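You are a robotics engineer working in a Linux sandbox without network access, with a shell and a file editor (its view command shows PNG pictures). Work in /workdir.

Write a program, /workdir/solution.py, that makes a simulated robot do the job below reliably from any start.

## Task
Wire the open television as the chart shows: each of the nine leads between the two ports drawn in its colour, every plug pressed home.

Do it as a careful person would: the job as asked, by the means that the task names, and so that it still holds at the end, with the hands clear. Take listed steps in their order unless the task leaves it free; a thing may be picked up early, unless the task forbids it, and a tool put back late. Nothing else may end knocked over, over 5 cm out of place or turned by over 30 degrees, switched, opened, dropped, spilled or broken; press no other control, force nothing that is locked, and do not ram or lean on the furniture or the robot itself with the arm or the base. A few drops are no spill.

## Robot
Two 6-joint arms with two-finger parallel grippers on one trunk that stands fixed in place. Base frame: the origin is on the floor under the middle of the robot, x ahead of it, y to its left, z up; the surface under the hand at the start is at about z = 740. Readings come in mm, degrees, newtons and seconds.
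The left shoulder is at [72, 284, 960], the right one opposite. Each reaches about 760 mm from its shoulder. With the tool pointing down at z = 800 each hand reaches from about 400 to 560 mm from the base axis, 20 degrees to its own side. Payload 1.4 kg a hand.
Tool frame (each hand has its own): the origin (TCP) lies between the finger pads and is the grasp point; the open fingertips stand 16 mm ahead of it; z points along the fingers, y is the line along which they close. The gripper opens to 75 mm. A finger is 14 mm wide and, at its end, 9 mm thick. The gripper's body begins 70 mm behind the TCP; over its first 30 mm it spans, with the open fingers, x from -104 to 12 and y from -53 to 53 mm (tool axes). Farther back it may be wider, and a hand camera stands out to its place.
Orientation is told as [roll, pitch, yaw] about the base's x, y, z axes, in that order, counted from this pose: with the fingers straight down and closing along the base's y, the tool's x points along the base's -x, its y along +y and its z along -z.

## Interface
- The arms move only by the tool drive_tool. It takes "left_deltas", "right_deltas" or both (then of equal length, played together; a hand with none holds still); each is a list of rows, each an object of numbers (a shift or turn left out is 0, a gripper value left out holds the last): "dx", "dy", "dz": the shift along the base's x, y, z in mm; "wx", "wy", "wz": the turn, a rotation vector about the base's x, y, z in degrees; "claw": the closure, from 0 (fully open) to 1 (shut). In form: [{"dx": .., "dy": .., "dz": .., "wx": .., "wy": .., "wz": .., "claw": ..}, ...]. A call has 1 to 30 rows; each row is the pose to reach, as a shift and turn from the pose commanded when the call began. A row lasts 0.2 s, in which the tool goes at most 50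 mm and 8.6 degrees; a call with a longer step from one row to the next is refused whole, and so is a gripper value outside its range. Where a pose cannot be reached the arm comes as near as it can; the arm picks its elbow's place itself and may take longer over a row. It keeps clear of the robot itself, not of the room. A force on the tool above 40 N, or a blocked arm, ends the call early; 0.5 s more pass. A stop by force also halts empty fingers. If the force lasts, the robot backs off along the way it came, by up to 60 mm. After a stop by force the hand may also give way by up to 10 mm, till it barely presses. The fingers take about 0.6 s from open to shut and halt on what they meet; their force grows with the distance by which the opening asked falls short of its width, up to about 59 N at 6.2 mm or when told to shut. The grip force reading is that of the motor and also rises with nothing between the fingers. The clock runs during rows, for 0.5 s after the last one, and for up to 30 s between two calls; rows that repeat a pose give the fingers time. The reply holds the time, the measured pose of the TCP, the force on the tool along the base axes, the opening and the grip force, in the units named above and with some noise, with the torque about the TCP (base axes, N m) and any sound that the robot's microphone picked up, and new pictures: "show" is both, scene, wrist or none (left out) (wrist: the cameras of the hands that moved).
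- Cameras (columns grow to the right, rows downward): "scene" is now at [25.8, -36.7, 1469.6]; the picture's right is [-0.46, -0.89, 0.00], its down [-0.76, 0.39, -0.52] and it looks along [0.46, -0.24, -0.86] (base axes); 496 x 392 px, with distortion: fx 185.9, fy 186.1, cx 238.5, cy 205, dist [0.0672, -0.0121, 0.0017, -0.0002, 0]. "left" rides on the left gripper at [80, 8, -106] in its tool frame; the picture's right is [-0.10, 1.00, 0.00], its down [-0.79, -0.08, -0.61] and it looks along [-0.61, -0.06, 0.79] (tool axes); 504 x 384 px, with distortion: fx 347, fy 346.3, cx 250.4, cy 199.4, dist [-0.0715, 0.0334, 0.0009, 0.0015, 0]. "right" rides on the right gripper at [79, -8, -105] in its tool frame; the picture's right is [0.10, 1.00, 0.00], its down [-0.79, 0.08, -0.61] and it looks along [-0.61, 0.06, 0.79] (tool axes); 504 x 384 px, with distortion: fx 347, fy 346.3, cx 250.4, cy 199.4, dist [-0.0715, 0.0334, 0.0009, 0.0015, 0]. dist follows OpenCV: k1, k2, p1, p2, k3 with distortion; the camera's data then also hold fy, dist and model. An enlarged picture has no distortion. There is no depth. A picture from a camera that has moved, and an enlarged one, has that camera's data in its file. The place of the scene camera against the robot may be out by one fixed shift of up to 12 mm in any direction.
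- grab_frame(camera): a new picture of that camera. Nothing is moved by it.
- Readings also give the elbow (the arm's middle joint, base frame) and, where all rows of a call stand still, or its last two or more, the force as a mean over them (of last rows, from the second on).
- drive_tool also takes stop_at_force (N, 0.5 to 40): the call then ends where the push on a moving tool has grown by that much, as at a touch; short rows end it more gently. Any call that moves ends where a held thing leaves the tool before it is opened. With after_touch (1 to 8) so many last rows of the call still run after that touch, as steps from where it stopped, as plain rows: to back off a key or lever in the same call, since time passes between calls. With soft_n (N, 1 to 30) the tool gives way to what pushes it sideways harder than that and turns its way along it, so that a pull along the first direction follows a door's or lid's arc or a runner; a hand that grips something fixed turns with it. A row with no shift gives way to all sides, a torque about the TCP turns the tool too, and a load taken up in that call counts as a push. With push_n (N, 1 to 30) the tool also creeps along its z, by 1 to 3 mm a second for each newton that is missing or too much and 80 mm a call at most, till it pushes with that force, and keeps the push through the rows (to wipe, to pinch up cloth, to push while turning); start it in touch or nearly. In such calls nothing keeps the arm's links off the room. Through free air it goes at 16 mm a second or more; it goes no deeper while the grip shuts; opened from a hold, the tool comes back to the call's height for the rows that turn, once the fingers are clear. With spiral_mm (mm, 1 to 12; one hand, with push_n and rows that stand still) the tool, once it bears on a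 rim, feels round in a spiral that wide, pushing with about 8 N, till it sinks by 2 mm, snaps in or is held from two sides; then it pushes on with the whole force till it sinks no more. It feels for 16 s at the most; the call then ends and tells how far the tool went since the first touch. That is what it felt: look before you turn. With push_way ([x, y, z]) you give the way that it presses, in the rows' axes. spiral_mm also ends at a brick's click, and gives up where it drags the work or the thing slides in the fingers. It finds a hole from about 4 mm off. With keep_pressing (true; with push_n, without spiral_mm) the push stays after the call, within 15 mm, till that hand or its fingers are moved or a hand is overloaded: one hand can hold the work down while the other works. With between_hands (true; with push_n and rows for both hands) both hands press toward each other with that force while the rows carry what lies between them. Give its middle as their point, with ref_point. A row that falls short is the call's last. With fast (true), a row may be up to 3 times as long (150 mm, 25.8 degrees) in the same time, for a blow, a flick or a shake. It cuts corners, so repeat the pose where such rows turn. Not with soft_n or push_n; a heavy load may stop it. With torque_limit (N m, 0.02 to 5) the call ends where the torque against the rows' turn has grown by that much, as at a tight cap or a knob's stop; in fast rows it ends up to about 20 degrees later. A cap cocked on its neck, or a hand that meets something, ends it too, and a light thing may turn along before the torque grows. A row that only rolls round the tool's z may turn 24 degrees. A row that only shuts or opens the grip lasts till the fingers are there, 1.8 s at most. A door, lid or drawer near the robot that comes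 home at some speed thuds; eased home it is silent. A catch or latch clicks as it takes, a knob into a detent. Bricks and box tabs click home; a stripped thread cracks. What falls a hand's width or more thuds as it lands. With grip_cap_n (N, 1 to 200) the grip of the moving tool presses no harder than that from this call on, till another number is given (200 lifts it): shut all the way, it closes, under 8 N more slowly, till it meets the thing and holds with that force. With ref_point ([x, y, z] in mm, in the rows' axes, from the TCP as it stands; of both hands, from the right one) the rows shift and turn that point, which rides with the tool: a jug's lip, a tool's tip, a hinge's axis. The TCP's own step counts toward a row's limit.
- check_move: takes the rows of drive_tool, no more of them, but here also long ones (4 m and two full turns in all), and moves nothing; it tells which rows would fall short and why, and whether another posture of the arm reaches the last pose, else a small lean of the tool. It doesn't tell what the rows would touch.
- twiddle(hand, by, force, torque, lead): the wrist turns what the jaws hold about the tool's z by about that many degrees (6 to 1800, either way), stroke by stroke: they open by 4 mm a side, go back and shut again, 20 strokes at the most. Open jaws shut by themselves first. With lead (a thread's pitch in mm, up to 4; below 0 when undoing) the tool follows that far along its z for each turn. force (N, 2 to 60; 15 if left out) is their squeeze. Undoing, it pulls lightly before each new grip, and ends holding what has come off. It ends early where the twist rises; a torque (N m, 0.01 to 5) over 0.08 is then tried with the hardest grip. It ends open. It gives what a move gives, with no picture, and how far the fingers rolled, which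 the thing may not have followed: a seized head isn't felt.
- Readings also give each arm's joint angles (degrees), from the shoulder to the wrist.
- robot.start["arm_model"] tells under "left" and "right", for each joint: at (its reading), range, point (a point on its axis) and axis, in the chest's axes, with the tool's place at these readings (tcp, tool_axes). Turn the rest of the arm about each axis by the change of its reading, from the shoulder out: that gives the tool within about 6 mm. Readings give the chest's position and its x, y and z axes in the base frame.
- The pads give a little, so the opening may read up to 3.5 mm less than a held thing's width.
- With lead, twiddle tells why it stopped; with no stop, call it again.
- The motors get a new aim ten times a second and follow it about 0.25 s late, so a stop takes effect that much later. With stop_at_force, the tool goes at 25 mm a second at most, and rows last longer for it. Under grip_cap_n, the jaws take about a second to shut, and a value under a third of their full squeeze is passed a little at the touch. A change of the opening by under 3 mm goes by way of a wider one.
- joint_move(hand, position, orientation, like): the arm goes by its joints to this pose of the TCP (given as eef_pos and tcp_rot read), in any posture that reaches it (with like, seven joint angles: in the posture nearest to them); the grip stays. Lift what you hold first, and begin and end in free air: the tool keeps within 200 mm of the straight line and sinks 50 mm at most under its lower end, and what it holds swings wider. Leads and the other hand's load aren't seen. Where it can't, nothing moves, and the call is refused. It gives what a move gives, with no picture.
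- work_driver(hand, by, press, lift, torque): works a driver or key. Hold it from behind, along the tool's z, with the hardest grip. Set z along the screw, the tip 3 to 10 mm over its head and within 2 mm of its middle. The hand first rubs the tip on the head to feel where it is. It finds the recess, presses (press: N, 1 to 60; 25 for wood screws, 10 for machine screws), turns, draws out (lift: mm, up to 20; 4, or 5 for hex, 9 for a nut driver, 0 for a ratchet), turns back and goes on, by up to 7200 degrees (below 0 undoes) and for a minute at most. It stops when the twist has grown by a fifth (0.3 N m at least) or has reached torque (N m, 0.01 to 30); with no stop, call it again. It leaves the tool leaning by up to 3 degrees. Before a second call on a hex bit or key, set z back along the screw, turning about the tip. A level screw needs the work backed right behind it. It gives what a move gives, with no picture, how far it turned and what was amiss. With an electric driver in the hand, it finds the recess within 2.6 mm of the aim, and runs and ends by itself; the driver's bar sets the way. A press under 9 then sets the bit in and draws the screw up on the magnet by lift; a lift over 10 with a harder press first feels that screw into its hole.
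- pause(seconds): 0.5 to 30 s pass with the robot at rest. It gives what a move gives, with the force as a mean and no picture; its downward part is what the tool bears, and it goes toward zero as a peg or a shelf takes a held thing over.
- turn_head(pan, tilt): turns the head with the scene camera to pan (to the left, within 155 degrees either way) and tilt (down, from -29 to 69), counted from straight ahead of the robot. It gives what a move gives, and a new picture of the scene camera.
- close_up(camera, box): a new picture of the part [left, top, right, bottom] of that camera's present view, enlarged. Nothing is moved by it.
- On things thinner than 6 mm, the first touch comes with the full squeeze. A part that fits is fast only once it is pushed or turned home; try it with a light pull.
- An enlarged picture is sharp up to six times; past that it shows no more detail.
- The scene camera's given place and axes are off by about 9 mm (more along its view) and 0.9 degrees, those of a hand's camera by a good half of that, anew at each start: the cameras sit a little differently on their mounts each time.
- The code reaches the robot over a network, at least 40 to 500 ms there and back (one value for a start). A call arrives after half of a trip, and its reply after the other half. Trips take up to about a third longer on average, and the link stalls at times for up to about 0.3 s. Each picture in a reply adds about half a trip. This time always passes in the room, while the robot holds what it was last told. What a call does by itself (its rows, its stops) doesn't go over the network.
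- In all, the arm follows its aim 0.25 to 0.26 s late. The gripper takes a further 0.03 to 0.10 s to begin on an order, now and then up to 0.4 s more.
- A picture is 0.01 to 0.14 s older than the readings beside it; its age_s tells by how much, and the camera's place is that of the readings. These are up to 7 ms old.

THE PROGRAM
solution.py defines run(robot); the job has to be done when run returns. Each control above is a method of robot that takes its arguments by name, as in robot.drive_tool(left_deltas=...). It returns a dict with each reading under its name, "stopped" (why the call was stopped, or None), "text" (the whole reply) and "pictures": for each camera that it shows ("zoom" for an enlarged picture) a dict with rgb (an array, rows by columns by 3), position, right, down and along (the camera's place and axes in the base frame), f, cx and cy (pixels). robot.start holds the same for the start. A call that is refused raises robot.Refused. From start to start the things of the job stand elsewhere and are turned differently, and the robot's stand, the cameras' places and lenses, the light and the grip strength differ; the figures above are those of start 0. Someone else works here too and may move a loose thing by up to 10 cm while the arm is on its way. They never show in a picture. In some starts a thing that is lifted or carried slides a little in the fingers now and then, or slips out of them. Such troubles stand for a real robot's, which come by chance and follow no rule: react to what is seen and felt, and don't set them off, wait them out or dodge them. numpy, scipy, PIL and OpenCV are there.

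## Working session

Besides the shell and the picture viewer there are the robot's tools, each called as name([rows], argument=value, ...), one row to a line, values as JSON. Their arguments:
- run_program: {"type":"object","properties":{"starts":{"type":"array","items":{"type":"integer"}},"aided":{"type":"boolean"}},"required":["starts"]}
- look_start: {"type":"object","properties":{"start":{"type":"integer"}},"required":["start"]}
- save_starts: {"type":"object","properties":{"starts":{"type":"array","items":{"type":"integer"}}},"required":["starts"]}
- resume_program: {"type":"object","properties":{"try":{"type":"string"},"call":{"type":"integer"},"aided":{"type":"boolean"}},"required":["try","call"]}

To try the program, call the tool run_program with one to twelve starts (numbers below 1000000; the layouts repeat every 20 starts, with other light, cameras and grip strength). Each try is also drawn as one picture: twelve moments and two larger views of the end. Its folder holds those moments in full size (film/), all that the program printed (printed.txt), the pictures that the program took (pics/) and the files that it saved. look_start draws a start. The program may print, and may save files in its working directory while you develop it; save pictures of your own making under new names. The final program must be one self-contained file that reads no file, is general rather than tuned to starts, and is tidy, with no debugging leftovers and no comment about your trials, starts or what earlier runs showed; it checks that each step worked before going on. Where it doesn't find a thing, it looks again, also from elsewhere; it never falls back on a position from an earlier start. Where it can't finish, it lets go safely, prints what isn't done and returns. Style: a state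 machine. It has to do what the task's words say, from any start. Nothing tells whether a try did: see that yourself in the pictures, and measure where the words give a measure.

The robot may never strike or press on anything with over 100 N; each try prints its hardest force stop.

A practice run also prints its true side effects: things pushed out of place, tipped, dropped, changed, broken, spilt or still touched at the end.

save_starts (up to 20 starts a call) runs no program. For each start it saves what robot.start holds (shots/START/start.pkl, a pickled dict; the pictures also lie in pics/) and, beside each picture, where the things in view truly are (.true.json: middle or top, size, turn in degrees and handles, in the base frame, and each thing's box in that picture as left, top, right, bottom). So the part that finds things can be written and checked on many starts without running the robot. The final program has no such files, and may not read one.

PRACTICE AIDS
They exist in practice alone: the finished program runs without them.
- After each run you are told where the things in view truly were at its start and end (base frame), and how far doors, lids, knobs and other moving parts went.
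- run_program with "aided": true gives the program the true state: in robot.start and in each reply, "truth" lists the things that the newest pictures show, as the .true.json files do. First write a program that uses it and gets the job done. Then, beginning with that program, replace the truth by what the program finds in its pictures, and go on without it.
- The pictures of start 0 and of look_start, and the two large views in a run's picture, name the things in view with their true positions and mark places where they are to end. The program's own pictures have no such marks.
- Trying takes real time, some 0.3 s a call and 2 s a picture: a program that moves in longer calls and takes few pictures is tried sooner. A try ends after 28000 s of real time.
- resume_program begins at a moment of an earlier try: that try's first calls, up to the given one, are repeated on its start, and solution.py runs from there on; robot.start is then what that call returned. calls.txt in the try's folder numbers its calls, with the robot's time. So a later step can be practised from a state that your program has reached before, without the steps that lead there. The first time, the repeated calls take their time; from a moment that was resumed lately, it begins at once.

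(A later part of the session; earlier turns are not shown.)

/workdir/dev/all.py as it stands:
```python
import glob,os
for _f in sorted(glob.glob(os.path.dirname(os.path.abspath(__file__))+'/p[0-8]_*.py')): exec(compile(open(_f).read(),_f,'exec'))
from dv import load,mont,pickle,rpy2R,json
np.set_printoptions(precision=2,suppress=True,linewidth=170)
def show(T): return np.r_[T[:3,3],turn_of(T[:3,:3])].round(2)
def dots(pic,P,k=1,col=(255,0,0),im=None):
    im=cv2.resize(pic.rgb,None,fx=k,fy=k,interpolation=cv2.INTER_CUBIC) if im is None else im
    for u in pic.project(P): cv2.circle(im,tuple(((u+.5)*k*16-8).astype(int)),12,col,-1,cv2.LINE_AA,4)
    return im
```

```bash
cd /workdir; ls; ls runs 2>/dev/null | tail -5; cat dev/sm.py dev/seg.sh dev/lg.sh dev/kv.py; cat dev/dry.py | head -150
```

```text
dev
pics
runs
shots
solution.py
start0
054_start3
054_start4
054_start5
054_start7
054_start9
import glob,re,sys,collections
T=collections.defaultdict(list)
for d in sorted(glob.glob(f'/workdir/runs/{sys.argv[1]}_start*')):
    s=d.split('start')[-1];o=[];last=None;n=0;col=None
    for l in open(d+'/log.txt'):
        m=re.match(r'  #(\d+)',l)
        if m: n=int(m[1])
        if l.startswith('STATE'):
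            _,st,col,t=l.split();t=float(t)
            if last: T[last[0]].append(t-last[1])
            last=st,t
        if l.startswith('drawn'): o.append('d'+l.split()[1].split('.')[0])
        if l.startswith('SEATED'): o.append(col[:3]+l.split()[2])
        if 'MISS' in l: o.append('m')
        if l.startswith('SETBACK'):
            w=l.split();o.append(f"[{col[:3]} {w[1]} #{n} {' '.join(w[2:]).replace('its plug ','').replace('the fingers ','')[:26]}]")
    print(s,' '.join(o))
print({k:(len(v),round(sorted(v)[len(v)//2]),round(sum(v))) for k,v in T.items()})
#!/bin/bash
# seg.sh run start from to [all]
awk -v a=$3 -v b=$4 '/^  #/{n=substr($1,2)+0} n>=a&&n<=b' ../runs/$1_start$2/log.txt | { [ -n "$5" ] && cat || grep -v "^  #"; } | sed 's/true None//; s/\[ */[/g; s/ *\]/]/g;s/moved None //' | tr -s ' ' | cut -c1-${W:-140}; echo
#!/bin/bash
# lg.sh run pattern maxchars starts...
r=$1;p=$2;m=$3;shift 3
for s in "$@"; do echo "== $s"; grep -E "$p" /workdir/runs/${r}_start$s/log.txt | sed 's/array//g;s/np.float64//g;s/np.True_/T/g;s/moved None //;s/true None//' | sed -E 's/([0-9]\.[0-9]{2})[0-9]+/\1/g; s/\[ +/[/g; s/ +\]/]/g' | tr -s ' ' | cut -c1-${W:-130} | tr '\n' ';' | cut -c1-$m; echo; done
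# kv.py RUN s:n ... -> a.png with fit outline
import sys,glob
from all import *
def loadk(run,s,n,tag=''):
    f=[f for f in sorted(glob.glob(f"/workdir/runs/{run}_start{s}/k*{tag}*.pkl")) if int(f.split("/k")[-1][:4])<=int(n)+1][-1];k=pickle.load(open(f,"rb"))
    rgb=cv2.imdecode(k['jpg'],1)
    pic=Picture(dict(rgb=rgb,position=k['T'][:3,3],right=k['T'][:3,0],down=k['T'][:3,1],along=k['T'][:3,2],f=k['f'][0],fy=k['f'][1],cx=k['c'][0],cy=k['c'][1]))
    pic.mask=cv2.imdecode(k['mask'],0)
    lead=Lead(k['col'],[0,1]);lead.width=k['w']
    return k,pic,lead
def sheet(ims,cols=4,w=378,h=288,out='a.png'):
    S=np.zeros(((len(ims)+cols-1)//cols*h,cols*w,3),np.uint8)
    for i,(im,t) in enumerate(ims):
        im=cv2.resize(im,(w,h),interpolation=cv2.INTER_AREA);cv2.putText(im,t,(4,16),0,.5,(255,255,0),1,cv2.LINE_AA);S[i//cols*h:i//cols*h+h,i%cols*w:i%cols*w+w]=im
    cv2.imwrite(out,S[...,::-1])
def draw(pic,T,lead,col=(255,0,0),im=None):
    im=pic.rgb.copy() if im is None else im
    uv=pic.project(apply(T,plug_edges(pic,T,lead)[:,:3]))
    for u,ok in zip(uv,pic.shows(uv)): cv2.circle(im,tuple((u*16).astype(int)),26,col if ok else (0,255,255),-1,cv2.LINE_AA,4)
    return im
if __name__=='__main__':
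    ims=[]
    for a in sys.argv[2:]:
        s,n,*tag=a.split(':');k,pic,lead=loadk(sys.argv[1],s,n,*tag)
        T=k['guess'] if k['tag']=='slot' else k['P']
        ims.append((draw(pic,T,lead),f"{a} {k['tag']} {k['share']:.2f}"))
    sheet(ims)
# dry run of a built solution on a perfect kinematic stand-in: catches program errors and reach problems
import sys,pickle,os,traceback,inspect,tempfile,numpy as np
src=sys.argv[1];start=sys.argv[2];POP=len(sys.argv)>3
G={};exec(compile(open(src).read(),src,'exec'),G);globals().update({k:v for k,v in G.items() if not k.startswith('__')})
os.chdir(tempfile.mkdtemp())
class Fake:
    class Refused(Exception): pass
    def __init__(s):
        s.start=pickle.load(open(f'/workdir/shots/{start}/start.pkl','rb'));s.r=dict(s.start);s.r['text']='';s.r['stopped']=None
        s.T={h:pose(s.r[h+'_eef_pos'],Rotation.from_euler('xyz',s.r[h+'_tcp_rot'],degrees=True).as_matrix()@DOWN) for h in SIDES}
        s.M={h:inv(s.T[h])@Picture(s.r['pictures'][h]).T for h in SIDES};s.worst={}
    def reply(s,text=''):
        for h in SIDES: s.r[h+'_eef_pos']=s.T[h][:3,3].copy();s.r[h+'_tcp_rot']=Rotation.from_matrix(s.T[h][:3,:3]@DOWN).as_euler('xyz',degrees=True)
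        return dict(s.r,text=text)
    def drive_tool(s,left_deltas=None,right_deltas=None,**k):
        names=[f.function for f in inspect.stack(0)];text='';st=next(n for n in names[::-1] if hasattr(Job,n) and n not in('run','__init__'))
        assert not(left_deltas and right_deltas) or len(left_deltas)==len(right_deltas)
        for h,rows in(('left',left_deltas),('right',right_deltas)):
            if not rows: continue
            assert len(rows)<=30;T0=s.T[h]
            for r in rows:
                T=pose(T0[:3,3]+[r['dx'],r['dy'],r['dz']],turn([r['wx'],r['wy'],r['wz']])@T0[:3,:3]);d=inv(s.T[h])@T
                assert norm(d[:3,3])<=50 and norm(turn_of(d[:3,:3]))<=8.6,(st,show(d))
                s.T[h]=T;w=s.worst.setdefault(st,[99,99,999])
                w[0]=min(w[0],round(joint_margin(h,T)));w[1]=min(w[1],round(clearance(h,T)));w[2]=min(w[2],round(apart(s.T['left'],s.T['right'])))
                if 'claw' in r:
                    o=75*(1-r['claw']);assert 0<=r['claw']<=1
                    if o<1 and JOB.lead: o=1.5 if 'stretch' in names else 7.6 if 'untwist' in names else JOB.lead.width-(1.4 if h=='left' else 4.2)
                    s.r[h+'_grip_width']=o
            s.r['clock']+=0.2*len(rows)+.7
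        if 'press' in names and len(left_deltas)>=4: text='heard: snap'
        return s.reply(text)
    def pic(s,camera):
        d=dict(s.start['pictures'][camera])
        if camera!='scene': T=s.T[camera]@s.M[camera];d.update(position=T[:3,3],right=T[:3,0],down=T[:3,1],along=T[:3,2])
        return d
    def grab_frame(s,camera): return dict(text='',pictures={camera:s.pic(camera)})
    def close_up(s,camera,box): assert box[0]>=0 and box[1]>=0;return dict(text='',pictures={'zoom':s.pic(camera)})
    def turn_head(s,pan,tilt): return s.reply()
PAIRS=dict(pink=(14,17),blue=(13,16),purple=(12,15),white=(10,9),orange=(8,11),brown=(3,7),red=(2,6),yellow=(1,5),green=(0,4))
S=find_set(Picture(pickle.load(open(f'/workdir/shots/{start}/start.pkl','rb'))['pictures']['scene']))
G['find_set']=lambda pic:(S[0],.8);G['read_chart']=lambda *a:PAIRS;G['find_chart']=lambda pic:pose([400,0,100])
G['locate_set']=lambda pic,T,*a:(np.eye(4),.8);G['cable_offset']=lambda *a:0;G['drag']=lambda *a:DR.append(a[2]);DR=[]
_n=[0];_fp=fit_plug
def fp(pics,lead,guesses,*a,**k):
    _n[0]+=1
    if _n[0]<3: _fp(pics,lead,guesses,*a,**k)
    if len(guesses)==108:
        TW.append(TW.pop(0));return guesses[len(guesses)//2-6+6]@pose(R=rz(0)) if 0 else (guesses[48+6]@nudge(np.r_[0,0,0,0,0,TW[-1]],BODY),.8)
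    return guesses[len(guesses)//2],.8
TW=[80,0,-70,0,0];G['fit_plug']=fp;G['fit_edges']=lambda pics,e,T,*a,**k:(np.eye(4),.9)
order='yellow blue brown green white pink purple red orange'.split()
def fl(pic,bench,lead):
    y=-150-27*order.index(lead.colour);x=sum(DR);return 2,[(1,plug_pose([240+x,y,-39.5],0,-90)),(1,plug_pose([-10+x,y,-39.5],180,-90))]
G['find_lead']=fl;G['map_bench']=lambda *a:None;_out=set()
def si(pic,lead,socket):
    if POP and len(lead.seated)==2 and lead not in _out and sys._getframe(1).f_code.co_name!='<genexpr>': _out.add(lead);return 0
    return 1
G['stands_in']=si
f=Fake();JOB=Job(f);JOB.run();print(round(f.r['clock']),{l.colour:l.setbacks for l in JOB.leads if l.setbacks},f.worst)
if os.path.exists('log.txt'): os.system("grep -E 'SETBACK|twist' log.txt | grep -v ' out ' | cut -c1-100 | head -12")
```

View /workdir/start0/pics/000_scene.png

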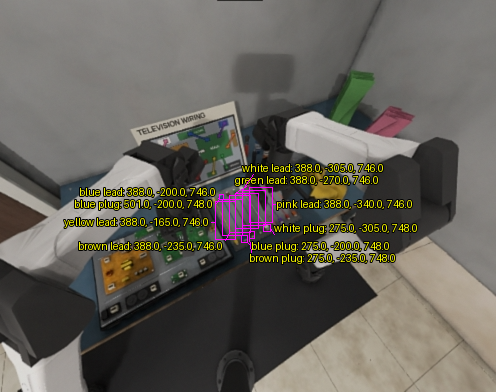

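```bash
cd /workdir/dev; cat mont.py; ls ../runs/054_start3 | head -20; ls ../runs/054_start3/pics | grep scene | head; ls ../runs/054_start3/film; cat ../shots/3/pics/*scene*.true.json | head -c 1500
```

```text
import sys
from PIL import Image, ImageDraw
out=sys.argv[1]; cols=int(sys.argv[2]); fs=sys.argv[3:]
ims=[Image.open(f).convert('RGB') for f in fs]
w=max(i.width for i in ims); h=max(i.height for i in ims)
W=Image.new('RGB',(w*cols,h*((len(ims)+cols-1)//cols)))
for i,im in enumerate(ims):
    ImageDraw.Draw(im).text((3,3),fs[i].split('/')[-1],fill='red')
    W.paste(im,(w*(i%cols),h*(i//cols)))
W.save(out)
calls.txt
film
film.png
k0016lying.pkl
k0019lying.pkl
k0022lying.pkl
k0032held.pkl
k0042close.pkl
k0044close.pkl
k0046close.pkl
k0049close.pkl
k0054held.pkl
k0061held.pkl
k0063held.pkl
k0063slot.pkl
k0070held.pkl
k0076close.pkl
k0078close.pkl
k0081close.pkl
k0083close.pkl
000_scene.json
000_scene.png
005_scene.json
005_scene.png
006_scene.json
006_scene.png
008_scene.json
008_scene.png
010_scene.json
010_scene.png
00_0s.png
01_33s.png
02_61s.png
03_110s.png
04_143s.png
05_200s.png
06_246s.png
07_346s.png
08_433s.png
09_499s.png
10_529s.png
11_561s.png
{"time_s": 0.0, "things": [{"name": "yellow lead", "centre": [382.0, -165.0, 746.0], "corners": [[280.0, -173.0, 748.0], [280.0, -173.0, 748.0], [484.0, -157.0, 748.0], [484.0, -157.0, 748.0]], "top_z": 748.0, "box": [242, 191, 261, 236]}, {"name": "yellow plug", "centre": [269.0, -174.0, 748.0], "size": [11.0, 9.0, 24.0], "yaw": -86.0, "tilt": 90, "foot_top_z": [744.0, 753.0], "box": [260, 236, 265, 243]}, {"name": "yellow plug", "centre": [494.0, -157.0, 748.0], "size": [11.0, 9.0, 24.0], "yaw": -86.0, "tilt": 90, "foot_top_z": [744.0, 753.0]}, {"name": "blue lead", "centre": [384.0, -200.0, 746.0], "corners":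 [[283.0, -208.0, 748.0], [283.0, -208.0, 748.0], [486.0, -192.0, 748.0], [486.0, -192.0, 748.0]], "top_z": 748.0, "box": [250, 189, 271, 233]}, {"name": "blue plug", "centre": [272.0, -209.0, 748.0], "size": [18.0, 9.0, 24.0], "yaw": -86.0, "tilt": 90, "foot_top_z": [744.0, 753.0], "box": [268, 232, 275, 240]}, {"name": "blue plug", "centre": [497.0, -191.0, 748.0], "size": [18.0, 9.0, 24.0], "yaw": -86.0, "tilt": 90, "foot_top_z": [744.0, 753.0], "box": [247, 184, 252, 191]}, {"name": "brown lead", "centre": [387.0, -235.0, 746.0], "corners": [[285.0, -243.0, 748.0], [285.0, -243.0, 748.0], [489.0, -227.0, 748.0], [489.0, -227.0, 748.0]], "top_z": 748.0, "box": [258, 186, 280, 230]}, {"name": "brown plug", "centre": [274.0, -244.0, 748.0], "size": [14.0, 9.0, 24.0], "yaw": -86.0, "tilt": 90, "foot_top_z": [744.0, 753.0], "box": [277, 229, 284, 237]}, {"name": "brown 
```

```bash
cd /workdir/dev; python mont.py a.png 3 ../runs/054_start3/pics/006_scene.png ../runs/054_start3/pics/010_scene.png ../runs/054_start9/pics/010_scene.png ../runs/054_start3/film/05_200s.png ../runs/054_start3/film/09_499s.png ../runs/054_start3/film/11_561s.png; python -c "
from PIL import Image;print(Image.open('a.png').size)"; python sm.py 054 | cut -c1-420
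```

```text
(1920, 800)
0 d0 yel1 yel5 [yel out #104 yellow 5 0.0] [yel straighten #172 isn't where it should be] [yel take #195 a move was stopped (stoppe] [yel take #265 isn't where it should be] [yel straighten #280 a move was stopped (stoppe] [yel straighten #289 isn't where it should be] [yel pick #301 isn't where it was seen]
11 d0 bro3 bro7 [bro out #105 brown 7 0.51] [bro take #183 a move was stopped (stoppe] [bro straighten #216 isn't where it should be] [bro take #258 isn't where it should be]
12 d0 bro3 m m bro7 [bro out #126 brown 7 0.32] [bro give #155 isn't where it should be] [bro take #217 missed its plug] [bro take #291 missed its plug]
13 d0 pur12 pur15
14 d0 [ora pick #28 missed its tongue] ora8 m ora11
17 d0 m yel1 yel5 [yel out #124 yellow 5 0.0] [yel unplug #142 missed its plug] [yel unplug #163 missed its plug] [yel unplug #184 missed its plug] [yel unplug #204 missed its plug] [yel unplug #224 missed its plug] [yel straighten #285 isn't where it should be] [yel straighten #305 isn't where it should be] [yel take #319 isn't where it should be]
2 d0 [ora pick #28 missed its tongue] ora8 ora11
3 d0 gre0 m gre4 [gre out #118 green 4 0.62] [gre straighten #168 missed its cable] [gre take #196 isn't where it should be] [gre pick #213 a pose was out of reach] [gre recover #217 a pose was out of reach] [gre recover #221 a pose was out of reach] [gre pick #232 isn't where it was seen] [gre pick #246 isn't where it was seen] [gre pick #262 a pose was out of reach] [gre recover #266 a pose was out of reach] [gre r
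4 d0 [red pick #20 a move was stopped (stoppe] m red2 red6 [red out #139 red 6 0.0] [red give #168 isn't where it should be] [red give #185 isn't where it should be] [red give #200 isn't where it should be] [red give #213 isn't where it should be] [red give #228 isn't where it should be] [red give #241 isn't where it should be] [red give #255 isn't where it should be]
5 d0 yel1 yel5
7 d0 blu13 blu16
9 d0 bro3 m bro7 [bro out #120 brown 7 0.54] [bro unplug #137 missed its plug] [bro unplug #158 missed its plug] [bro unplug #178 missed its plug] [bro unplug #199 missed its plug] [bro give #227 isn't where it should be] [bro give #236 isn't where it should be] [bro give #246 isn't where it should be] [bro give #256 isn't where it should be]
{'survey': (12, 10, 123), 'draw_tray': (12, 3, 35), 'choose': (44, 7, 424), 'find': (20, 2, 48), 'pick': (20, 32, 599), 'stand': (20, 14, 278), 'take': (20, 37, 737), 'carry': (12, 10, 122), 'insert': (24, 33, 836), 'hand_over': (12, 27, 333), 'carry_on': (12, 12, 148), 'unplug': (16, 28, 454), 'give': (17, 29, 548), 'resume': (17, 9, 148), 'straighten': (12, 68, 834), 'recover': (47, 3, 118), 'give_up': (3, 4, 22)}
```

View /workdir/dev/a.png

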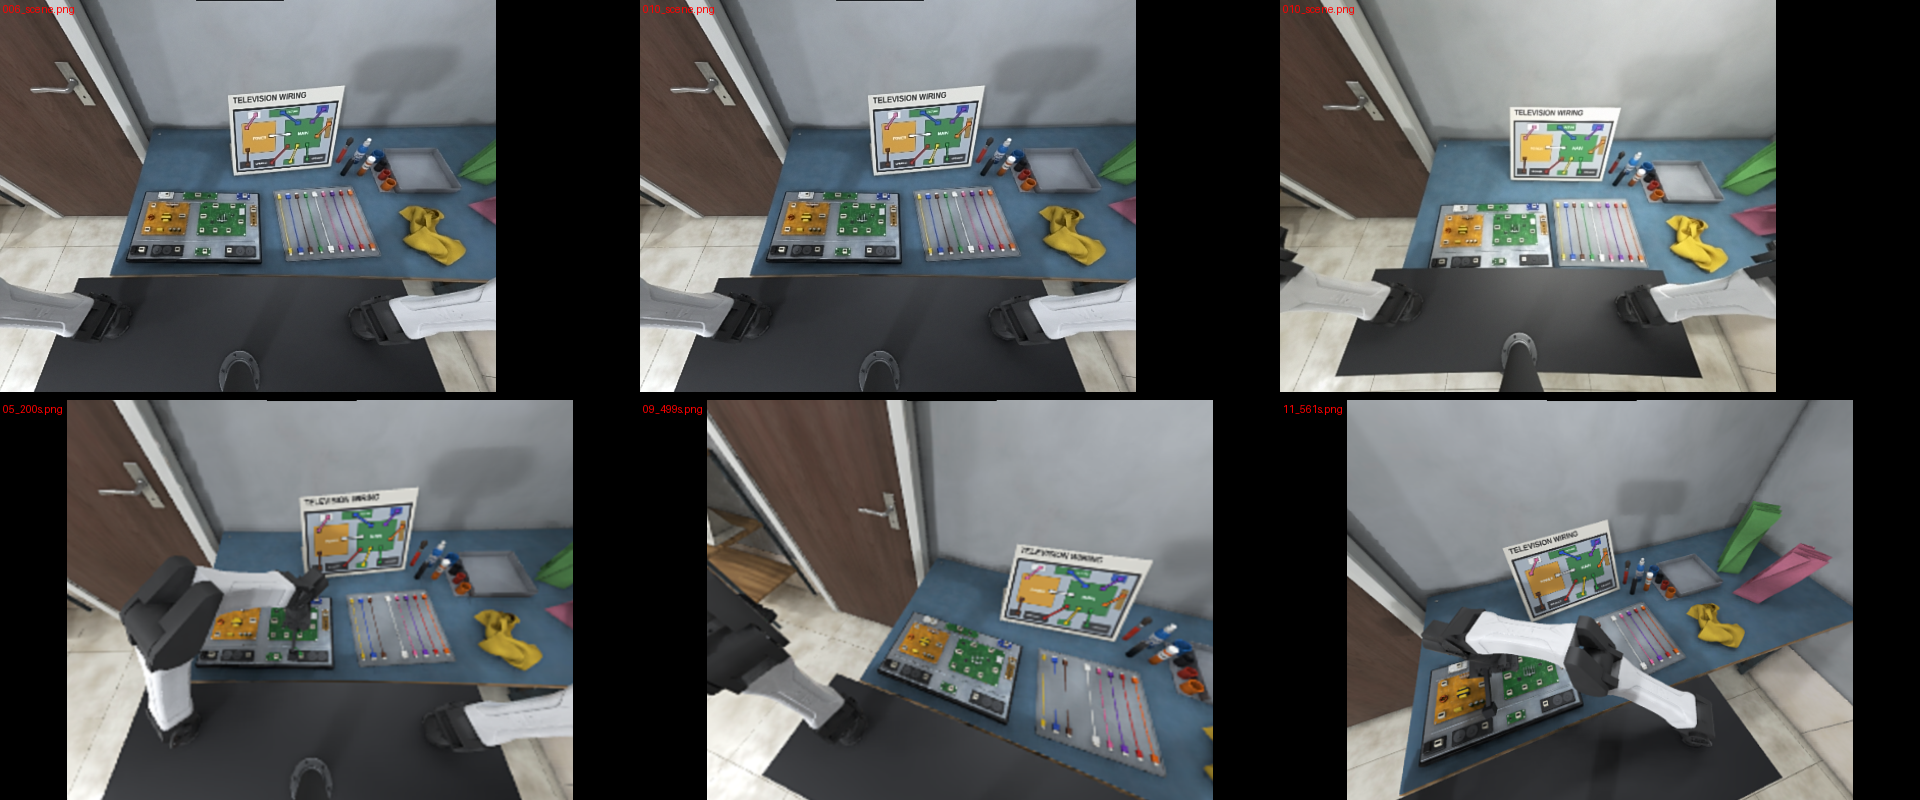

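```bash
cd /workdir/dev; W=170 ./seg.sh 054 17 124 165 all | cut -c1-170 | grep -v "^ sight\|^sight" | head -60; W=170 ./seg.sh 054 9 126 140; W=170 ./seg.sh 054 4 150 186
```

```text
 #124 l t=272 n=20 [-105.3 591.6 225.6 -1. -0.1 -6.6] F [-0.1 0.3 0.8] w 26.5 
set 0 [255.9 -42.7 782.7 -1.2 -0.3 5.] 0.64
stands 126 {'snap': 2, 'pop': 1} pin14=0.01 pin17=0.01 bro3=0.71 bro7=0.50 whi10=0.29 whi9=0.64 blu13=0.00 blu16=0.00 red2=0.00 red6=0.00 pur12=0.00 pur15=0.00 yel1*=0.97
SETBACK out yellow 5 0.0
STATE unplug yellow 273.0
 #127 l t=279 n=16 [22.7 79.9 159.6 -0.3 -9.1 0.] F [-2.5 1.7 -0.9] w 49.4 
 #129 l t=281 n=5 [-13.9 77.2 83.7 -0.6 -9.3 0.] F [0.6 0.2 1.5] w 49.4 
 #131 l t=284 n=11 [-13.4 79.4 75.4 -0. -9.4 0.1] F [0.6 -0.9 0.7] w 32.4 
 #132 l t=287 n=11 [-13.8 79. 72.5 -0.2 -9.3 0.] F [-0.7 1.5 -0.3] w 32.4 
 close 133 [1.4 79.9 -15.1] tilt 0.16 hd 118.6 moved [-5.4 -0.1 7.6 -0.1 0.1 0.] sh 0.76 true 0
 #134 l t=291 n=12 [-4. 79.7 36.5 0.2 -8.9 -0.1] F [-0.5 -0.2 0.8] w 32.4 
 close 135 [2.6 80.9 -16.9] tilt 0.18 hd 174.23 moved [-1.2 1. 1.8 0.1 0.1 -0.1] sh 0.72 true 0
 #136 l t=295 n=11 [-1.7 81.6 20.9 0.2 -8.9 -0.1] F [-0.6 0.3 -0.2] w 32.4 
 #137 l t=298 n=11 [-0.2 80.8 21.2 -0. -8.9 0.1] F [0.6 -1.1 0.3] w 32.4 
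 close 138 [3.4 81. -15.2] tilt 0.4 hd -122.74 moved [-0.7 0. -1.6 0.4 0. -0.6] sh 0.55 true 0
 #139 l t=301 n=12 [1.9 80.7 16.2 -0.4 -8.8 0.7] F [-0.9 0.1 0.4] w 32.4 
 #140 l t=304 n=11 [1.7 80.8 15. -0.2 -8.7 0.7] F [-0.1 0.2 0.5] w 32.4 
 close 141 [3.1 81. -14.7] tilt 0.35 hd -127.04 moved [0.3 0. -0.6 -0.1 -0. -0.1] sh 0.58 true 0
 #142 l t=306 n=1 [1. 81.4 15. -0.1 -8.6 0.6] F [0.3 1.6 -0.9] w 12.7 
SETBACK unplug the fingers missed its plug
STATE recover yellow 305.9
 #144 l t=308 n=1 [1.3 81.2 15.4 -0.1 -8.6 0.6] F [-0.8 1.2 -0.3] w 29.7 
 #145 l t=310 n=9 [-1.8 82.1 157.1 0.2 -8.3 0.5] F [2.2 -1.5 0.2] w 29.7 
STATE choose yellow 310.1
 #146 l t=314 n=17 [-105.1 591. 227.5 -1.1 0.1 -6.6] F [-0.5 -1.4 -0.3] w 29.7 
set 0 [255.9 -42.7 782.5 -1.2 -0.3 5.] 0.63
stands 148 {'snap': 2, 'pop': 1} pin14=0.01 pin17=0.02 bro3=0.70 bro7=0.49 whi10=0.29 whi9=0.64 blu13=0.00 blu16=0.00 red2=0.00 red6=0.00 pur12=0.00 pur15=0.00 yel1*=0.98
STATE unplug yellow 315.4
 #149 l t=321 n=16 [23.4 77.7 156.5 -0.7 -9.4 0.] F [2. -2.8 2.2] w 49.9 
 #151 l t=324 n=5 [-14.5 78.4 80.7 -0.8 -9.1 0.1] F [-0.3 1.4 0.8] w 49.9 
 #153 l t=327 n=11 [-14.4 78.8 74.8 -0.3 -9.3 -0.1] F [-0.4 -0.1 0.1] w 32.8 
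 #154 l t=330 n=11 [-13.9 79.6 72.7 -0.2 -9.2 0.] F [0.9 -0.3 0.1] w 32.8 
 close 155 [1. 80.3 -15.1] tilt 0.28 hd 96.74 moved [-5. 0.3 7.6 -0.3 0. 0.3] sh 0.74 true 0
 #156 l t=334 n=12 [-4.2 81.4 37.6 0.1 -9.1 -0.1] F [-0.4 0.1 0.8] w 32.8 
 #157 l t=337 n=11 [-3.8 79.3 37.2 0.1 -8.9 -0.3] F [0.6 -0.5 0.8] w 32.8 
 close 158 [1.8 80.6 -16.8] tilt 0.24 hd 126.92 moved [-0.8 0.3 1.6 0.1 0.1 -0.1] sh 0.68 true 0
 #159 l t=340 n=11 [-1.9 81.1 20.9 0.2 -8.9 -0.3] F [0.1 0.6 0.4] w 32.8 
 close 160 [2.5 80.5 -15.3] tilt 0.38 hd -115.34 moved [-0.7 -0.1 -1.5 0.5 0. -0.7] sh 0.56 true 0
 #161 l t=344 n=12 [1.4 80.4 14.9 -0.4 -8.9 0.7] F [0.4 0.6 -0.3] w 32.8 
 close 162 [2.4 81.1 -14.6] tilt 0.24 hd -123.86 moved [0.1 0.5 -0.6 -0.1 -0. 0.] sh 0.56 true 0
 #163 l t=346 n=1 [1.2 81.2 14.9 -0.1 -8.9 0.7] F [0.1 0.3 0.3] w 12.9 
SETBACK unplug the fingers missed its plug
STATE recover yellow 345.7
 #165 l t=347 n=1 [1. 81. 14.9 -0.1 -8.9 0.6] F [-0.4 1.5 -0.3] w 29.7 

 close 129 [2.9 285. -18.7] tilt 0.23 hd 67.22 moved [-2.9 -1. 11.2 -0.2 -0.1 1.4] sh 0.59 true 1
 close 131 [3.2 283.8 -18.3] tilt 0.12 hd 51.21 moved [-0.3 -1.2 -0.4 0.1 0. -0.5] sh 0.47 true 1
 close 133 [3.7 283.9 -17.6] tilt 0.18 hd -7.87 moved [-0.5 0.1 -0.7 0.1 -0.1 -0.4] sh 0.49 true 1
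 close 136 [4.1 283.5 -17.4] tilt 0.25 hd -74.3 moved [-0.4 -0.4 -0.1 0.2 0.1 -0.] sh 0.56 true 1
SETBACK unplug the fingers missed its plug
STATE recover brown 274.9
STATE choose brown 278.6

 close 152 [-0.3 169.8 -9.] tilt 0.33 hd 84.22 moved [0.8 -0.3 0.1 0.1 0. -0.1] sh 0.7 
 close 154 [0.2 169.9 -8.9] tilt 0.41 hd 6.17 moved [-0.5 0.1 -0.1 0.3 -0.4 -0.3] sh 0.71 
STATE give red 307.4
 held 158 a 11.9 grip [-0.5 0.1 12.4] moved [0.3 0.1 0.2] sh 0.97 tilt 8.9 
 hang give 162 R [326.1 -119. 1122.1] L [360.7 -17.2 1118.] []
 close 165 [160.3 14.6 364.3] tilt 84.15 hd -45.58 moved [21.8 16.1 -0.9 3.5 0.3 0.9] sh 0.57 
 close 167 [161.6 11.2 365.3] tilt 82.65 hd -45.37 moved [-1.5 1.3 3.2 1.5 0.2 0.5] sh 0.29 
 close 169 [160.6 12.4 364.6] tilt 86.41 hd -45.79 moved [-1.3 0.5 1.7 -2.3 -0.2 -0.9] sh 0.3 
SETBACK give its plug isn't where it should be
STATE recover red 339.4
STATE give red 339.4
 held 172 a 12.89 grip [-0.7 0.1 12.3] moved [0.1 -0.1 -0.2] sh 0.77 tilt 88.4 
 hang give 176 R [322.8 -116.5 1118.2] L [360.9 -16.7 1119.7] []
 close 179 [160.3 13.4 366.2] tilt 86.4 hd -45.87 moved [20.9 16.2 0.4 1.6 0.1 0.4] sh 0.49 
 close 181 [161.8 11.5 368.] tilt 89.12 hd -45.99 moved [-0.2 2. 2.3 -2.7 -0.1 -1.] sh 0.36 
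 close 183 [161.8 10.4 368.6] tilt 90.76 hd -46.17 moved [-0.8 0.6 0.8 -1.6 -0.2 -0.7] sh 0.3 
 close 186 [162.5 9.7 369.2] tilt 88.03 hd -45.72 moved [-0.8 1.2 1.8 1.1 0.3 0.5] sh 0.29 
SETBACK give its plug isn't where it should be
STATE recover red 373.7
STATE give red 373.7
```

```bash
cd /workdir/dev; for s in 0 3 11 12 17; do echo "== $s"; grep -B1 -A1 "hang free" ../runs/054_start$s/log.txt | grep -v "^--" | sed 's/\[ */[/g' | tr -s ' ' | cut -c1-200 | head -9; done
```

```text
== 0
 close 158 [103.1 -17.2 220.7] tilt 21.14 hd 167.44 moved [19.4 -9.2 -0.1 -13.7 16.5 32.1] sh 0.51 true 32
 hang free 158 R [344.4 -16.5 1275.5] L [306.4 31.6 1039.9] [([363.0, -17.0, 1241.0], -41.0, 174), ([365.0, -48.0, 1021.0], -10.0, 32)]
 twist -33.95 [-1.5 -21.7 -212.1]
 close 162 [115.4 -24.5 221.6] tilt 24.77 hd -98.61 moved [9.3 -27.8 0.7 21.5 12.4 10.4] sh 0.84 true 32
 hang free 162 R [347.9 -16.7 1276.3] L [319.9 41.6 1041.3] [([364.0, -18.0, 1241.0], -25.0, 178), ([370.0, -46.0, 1021.0], 7.0, 32)]
 twist -42.34 [4.8 -22.1 -212.4]
 close 170 [107.9 -26.1 225.1] tilt 26.76 hd -144.73 moved [21.8 -18.4 -2.5 -15.3 23. -49.5] sh 0.79 true 33
 hang free 170 R [345.2 -17.5 1276.6] L [306.6 30.3 1041.2] [([363.0, -18.0, 1241.0], -42.0, 177), ([365.0, -46.0, 1021.0], -10.0, 33)]
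 twist 47.48 [2.8 -24.2 -209.5]
== 3
== 11
 close 159 [27.7 -2.4 234.7] tilt 19.02 hd -103.63 moved [32.4 -15.4 -8.2 8.7 16.9 -7.7] sh 0.51 true 30
 hang free 159 R [344.9 -15.6 1275.1] L [310. 30.2 1039.9] [([344.0, -21.0, 1263.0], -43.0, 175), ([340.0, -51.0, 1042.0], -32.0, 30)]
 twist 8.94 [-10.6 -28.8 -203. ]
 close 205 [61.9 17.5 239.8] tilt 34.74 hd -97.25 moved [-5. -25.7 -12. 26.9 22.4 24.5] sh 0.83 true 29
 hang free 205 R [345.2 -15.1 1276.4] L [309.6 30.9 1040.3] [([336.0, -15.0, 1263.0], -46.0, 178), ([365.0, -27.0, 1047.0], -20.0, 29)]
 twist -20.43 [22.8 -5.5 -201. ]
 close 208 [65.9 19.7 242.5] tilt 28.64 hd -99.14 moved [-13.9 -25.3 -12.6 26.1 12.8 34.7] sh 0.82 true 29
 hang free 208 R [345.9 -15.7 1278.3] L [317.6 37.3 1043.2] [([336.0, -16.0, 1265.0], -36.0, 177), ([365.0, -22.0, 1049.0], -11.0, 29)]
 twist -54.78 [27.1 -5.3 -199.5]
== 12
 close 194 [59.4 -81.9 247.5] tilt 32.95 hd -113.87 moved [31.2 -13.6 -5.6 24.8 23.4 51.2] sh 0.83 true 32
 hang free 194 R [346.4 -15.4 1275.8] L [311.5 23.9 1039. ] [([353.0, 1.0, 1267.0], -44.0, 175), ([343.0, -22.0, 1047.0], -24.0, 32)]
 twist -49.71 [-8.5 -23.9 -207. ]
 close 197 [70.3 -80.2 247.7] tilt 26.62 hd -90.3 moved [10.7 -27.9 -5.3 20.9 17.2 -35.7] sh 0.93 true 32
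 hang free 197 R [348. -17.4 1276.6] L [330.6 35.3 1038.6] [([353.0, 2.0, 1271.0], -19.0, 173), ([353.0, -21.0, 1052.0], 0.0, 32)]
 twist -10.51 [0.1 -22.7 -206.6]
 close 239 [93.3 -64.2 248.6] tilt 29.13 hd -96.04 moved [-5.7 -26.8 -8.2 12.9 26.3 -24.3] sh 0.82 true 31
 hang free 239 R [345.1 -14.8 1274.7] L [310.6 23.8 1037.4] [([362.0, -7.0, 1250.0], -44.0, 179), ([386.0, -17.0, 1032.0], -9.0, 31)]
 twist 26.5 [23.9 -7. -204. ]
== 17
```

```bash
cd /workdir/dev; python kv.py 054 0:158 0:162 0:170 11:159 11:205 11:208 12:194 12:197 12:239 4:165 4:167 4:183
```

```text
(no output)
```

View /workdir/dev/a.png

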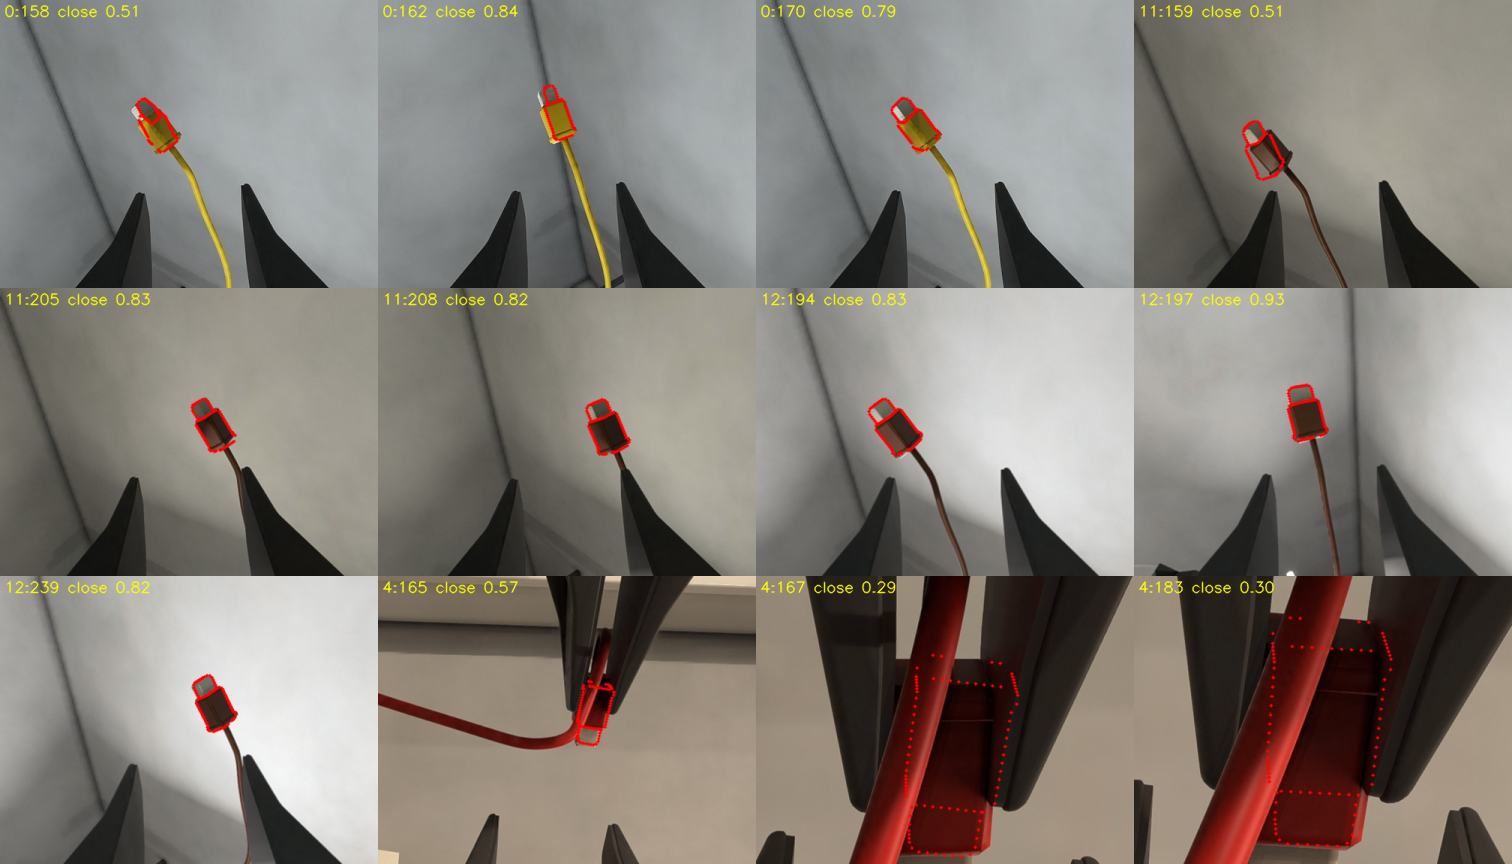

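```bash
cd /workdir/dev; W=150 ./seg.sh 054 3 160 205 all | grep -v "^sight" | cut -c1-150 | head -60; grep -n thud ../runs/054_start{0,3,9}/log.txt | cut -c1-160
```

```text
 #160 r t=329 n=1 [126.6 -78. 324.3 88.7 -27.2 -31.1] F [-0.9 0. -0.5] w 6.5 
STATE straighten green 328.6
 held 161 a -96.24 grip [17.5 -0.2 7.3] moved [-0.6 -0.2 1.7] sh 0.75 tilt 87.05 true 88
 #162 r t=334 n=24 [87.1 -51.2 439.9 59.3 -68.4 64.8] F [-0.2 -0.4 -0.6] w 6.5 
 #163 l t=340 n=22 [72.7 40.4 379.4 -59.8 -73.7 -61.1] F [0.3 -0.4 -1.2] w 75.0 
 #164 l t=343 n=12 [77. 13. 378.1 -60.2 -73.4 -61.1] F [-0.6 0.9 -1.] w 75.0 
 hung 165 [77.2 -42.5 444.5] tilt 178.04 hd -147.7 moved [1.8 11.1 4.5 -1.7 -0.6 1.3] sh 0.82 true 177
 #166 l t=346 n=14 [88.4 -51. 377.3 -60.2 -73.4 -61.1] F [0.6 -0.5 0.] w 75.0 
 hang before 167 R [348.7 -15. 1223.1] L [350.4 -15.7 1160.4] [([339.0, -10.0, 1220.0], -9.0, 177), ([355.0, -51.0, 1035.0], 146.0, 32)]
 pinch 0
 #168 l t=352 n=1 [88.8 -50.8 377.5 -60.1 -73.6 -61.2] F [2.6 -0.6 1.2] w 0.0 
SETBACK straighten the fingers missed its cable
STATE recover green 352.1
STATE resume green 352.1
 #170 l t=354 n=25 [217.9 139. 322.1 -25.3 -72. -42.7] F [1.4 0.5 1.1] w 0.0 stopped in row 8 (right hand): the held thing left the tool; the commande
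 #172 r t=357 n=1 [104.4 -45.8 434.7 55.2 -71.9 64.7] F [1.4 0.7 2.9] w 0.2 
STATE stand green 357.1
 #173 r t=363 n=25 [87.4 -145.2 238. 16.1 17.6 -87.] F [-3.9 -0.4 -1.6] w 0.2 
 held 175 a -56.24 grip [11.6 1. -1.9] moved [3.1 1.2 2.7] sh 0.0 tilt 33.91 true 52
 #176 r t=367 n=12 [85.6 -146.3 201.2 15.6 17.8 -87.3] F [0.4 -0.3 0.9] w 0.2 
 #177 r t=370 n=11 [75.4 -150.4 205.5 17. 16.6 -89.1] F [-0.6 -0.1 -0.1] w 0.2 
 #178 r t=374 n=19 [78.4 -234.8 71.4 28.3 27.7 -86.9] F [-0.5 0.6 0.7] w 0.2 
 truth standing [([149.0, 579.0, 992.0], 111.0, 52)]
STATE take green 374.2
angle 12
 #179 l t=380 n=25 [95.3 52.1 143.4 -18.8 -19.3 -88.3] F [3. -1.2 1.5] w 50.3 heard: thud, thud, thud
 #181 l t=383 n=8 [66.2 -41.7 64.4 -19.1 -19.4 -88.7] F [0.8 -0.8 1.2] w 50.3 
 #183 l t=386 n=11 [64.5 -41.9 55.3 -19.1 -18.9 -88.6] F [0.1 0.3 0.2] w 32.2 
 #184 l t=389 n=11 [66. -39.7 56.2 -18.7 -18.7 -88.6] F [-3.2 3.8 -0.3] w 32.2 
 close 185 [62.5 -54.2 -17.7] tilt 47.09 hd -89.03 moved [14.4 -3.5 -3.4 1.3 -35.1 -6.5] sh 0.42 
 wrong -32.09
 #186 r t=393 n=4 [79.3 -258.5 72.4 28.4 27.8 -87.] F [-2. 1.6 0.4] w 0.2 
 #187 l t=396 n=13 [59.8 -8.5 48.1 -29.3 -29. -79.9] F [0. 0.5 0.2] w 32.2 
 close 188 [77.1 -32.1 -17.7] tilt 53.97 hd -73.8 moved [18.1 16.9 -9.5 -10.6 -27.5 3.3] sh 0.49 
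 wrong -37.86
 #189 r t=401 n=3 [80.9 -281.8 72.7 28.6 27.7 -87.] F [-1.2 0.4 -0.1] w 0.2 
 #190 l t=404 n=12 [59.4 18.9 42.2 -23.6 -44.4 -83.] F [1.3 -0.2 0.1] w 32.2 
 close 191 [60.3 -33. -17.7] tilt 46.98 hd -88.38 moved [-0.9 -16.4 -3.3 11.3 -15.7 1.5] sh 0.55 
 wrong -31.96
 #192 l t=411 n=13 [60.1 10. 15.8 -44.5 -47.9 -83.9] F [-1.1 0.9 4.8] w 32.2 
 #193 l t=414 n=11 [62.2 9.9 14.7 -44. -47.8 -83.4] F [-1.9 -0.1 9.2] w 32.2 
 close 194 [60.5 -65. -17.7] tilt 52.46 hd -87.17 moved [-21.8 1.1 23.4 -1.5 -5.4 2.] sh 0.0 
 #195 l t=418 n=11 [69.1 6.2 6.8 -40.3 -47.1 -82.1] F [-3.6 4.7 21.1] w 32.2 
 #196 l t=421 n=11 [69.1 5.6 6. -40.2 -47.1 -82.1] F [-5.3 6.2 30.8] w 32.2 
 close 197 [58. -29.7 -17.7] tilt 31.67 hd -91.47 moved [2.1 -2.4 -2.5 5. 14.7 15.8] sh 0.0 
SETBACK take its plug isn't where it should be
STATE recover green 420.7
 #199 l t=423 n=1 [69. 5.6 6.4 -40. -47.4 -82.2] F [-6.2 7.2 31.2] w 49.2 
 #200 l t=426 n=9 [44.4 10.4 126.6 -48.7 -49.4 -88.] F [0. 0.3 -2.6] w 49.2 
 #201 r t=427 n=1 [81.3 -282.6 72.9 28.7 27.6 -87.] F [0.6 0.7 0.4] w 17.1 
 #202 r t=429 n=9 [81.8 -296.4 210.8 32.4 24.2 -85.4] F [1.4 0.5 -0.7] w 17.1 
STATE choose green 429.3
 #203 r t=433 n=15 [-149.4 -632.7 212.9 2.6 -2.7 -0.8] F [0.5 2.6 -1.6] w 17.1 
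 #204 l t=438 n=20 [-169.8 540.8 220.9 2.5 -0.7 0.9] F [0. -2.1 -0.8] w 49.2 
set 0 [264.2 31.6 782. -0.9 -0.1 -1.3] 0.71
stands 206 {'snap': 2, 'pop': 2, 'thud': 3} pin14=0.03 pin17=0.02 bro3=0.35 bro7=0.37 whi10=0.32 whi9=0.59 blu13=0.00 blu16=0.26 red2=0.00 red6=0.00 p
STATE find green 438.8
set 20 [266.5 32. 776.8 0.1 -0.6 -0.9] 0.71
found green -0.08 [array([0. , -7. , -475. , -39.5, -90.]), array([0. , -28.5, -279.4, -39.5, -120.])]
found green -0.42 [array([0. , -30.8, -229.2, -39.5, 130.]), array([0. , -77. , -424.9, -39.5, -60.])]
../runs/054_start0/log.txt:396:  #288 l t=723 n=22 [101.5  93.9 356.5 -62.6 -74.2 -62.8] F [1.7 0.  0.2] w 74.9 heard: thud, thud | stops so far: 2, the hardest
../runs/054_start0/log.txt:405:stands 295 {'snap': 2, 'pop': 2, 'thud': 2} pin14=0.01 pin17=0.08 bro3=0.65 bro7=0.51 whi10=0.38 whi9=0.64 blu13=0.00 blu16=0.32 
../runs/054_start3/log.txt:248:  #179 l t=380 n=25 [ 95.3  52.1 143.4 -18.8 -19.3 -88.3] F [ 3.  -1.2  1.5] w 50.3 heard: thud, thud, thud
../runs/054_start3/log.txt:280:stands 206 {'snap': 2, 'pop': 2, 'thud': 3} pin14=0.03 pin17=0.02 bro3=0.35 bro7=0.37 whi10=0.32 whi9=0.59 blu13=0.00 blu16=0.26 
../runs/054_start3/log.txt:305:stands 225 {'snap': 2, 'pop': 2, 'thud': 3} pin14=0.03 pin17=0.03 bro3=0.36 bro7=0.38 whi10=0.32 whi9=0.59 blu13=0.00 blu16=0.25 
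../runs/054_start3/log.txt:323:stands 239 {'snap': 2, 'pop': 2, 'thud': 3} pin14=0.03 pin17=0.02 bro3=0.36 bro7=0.39 whi10=0.32 whi9=0.58 blu13=0.00 blu16=0.26 
../runs/054_start3/log.txt:341:stands 253 {'snap': 2, 'pop': 2, 'thud': 3} pin14=0.03 pin17=0.02 bro3=0.36 bro7=0.40 whi10=0.32 whi9=0.58 blu13=0.00 blu16=0.28 
../runs/054_start9/log.txt:347:  #262 l t=514 n=26 [-85.  600.1 230.4   0.4   5.1   0.6] F [0.4 0.3 1.1] w 29.2 heard: thud, thud
../runs/054_start9/log.txt:349:stands 264 {'snap': 2, 'pop': 2, 'thud': 2} pin14=0.03 pin17=0.03 bro3=0.40 bro7=0.45 whi10=0.37 whi9=0.64 blu13=0.00 blu16=0.05 
```

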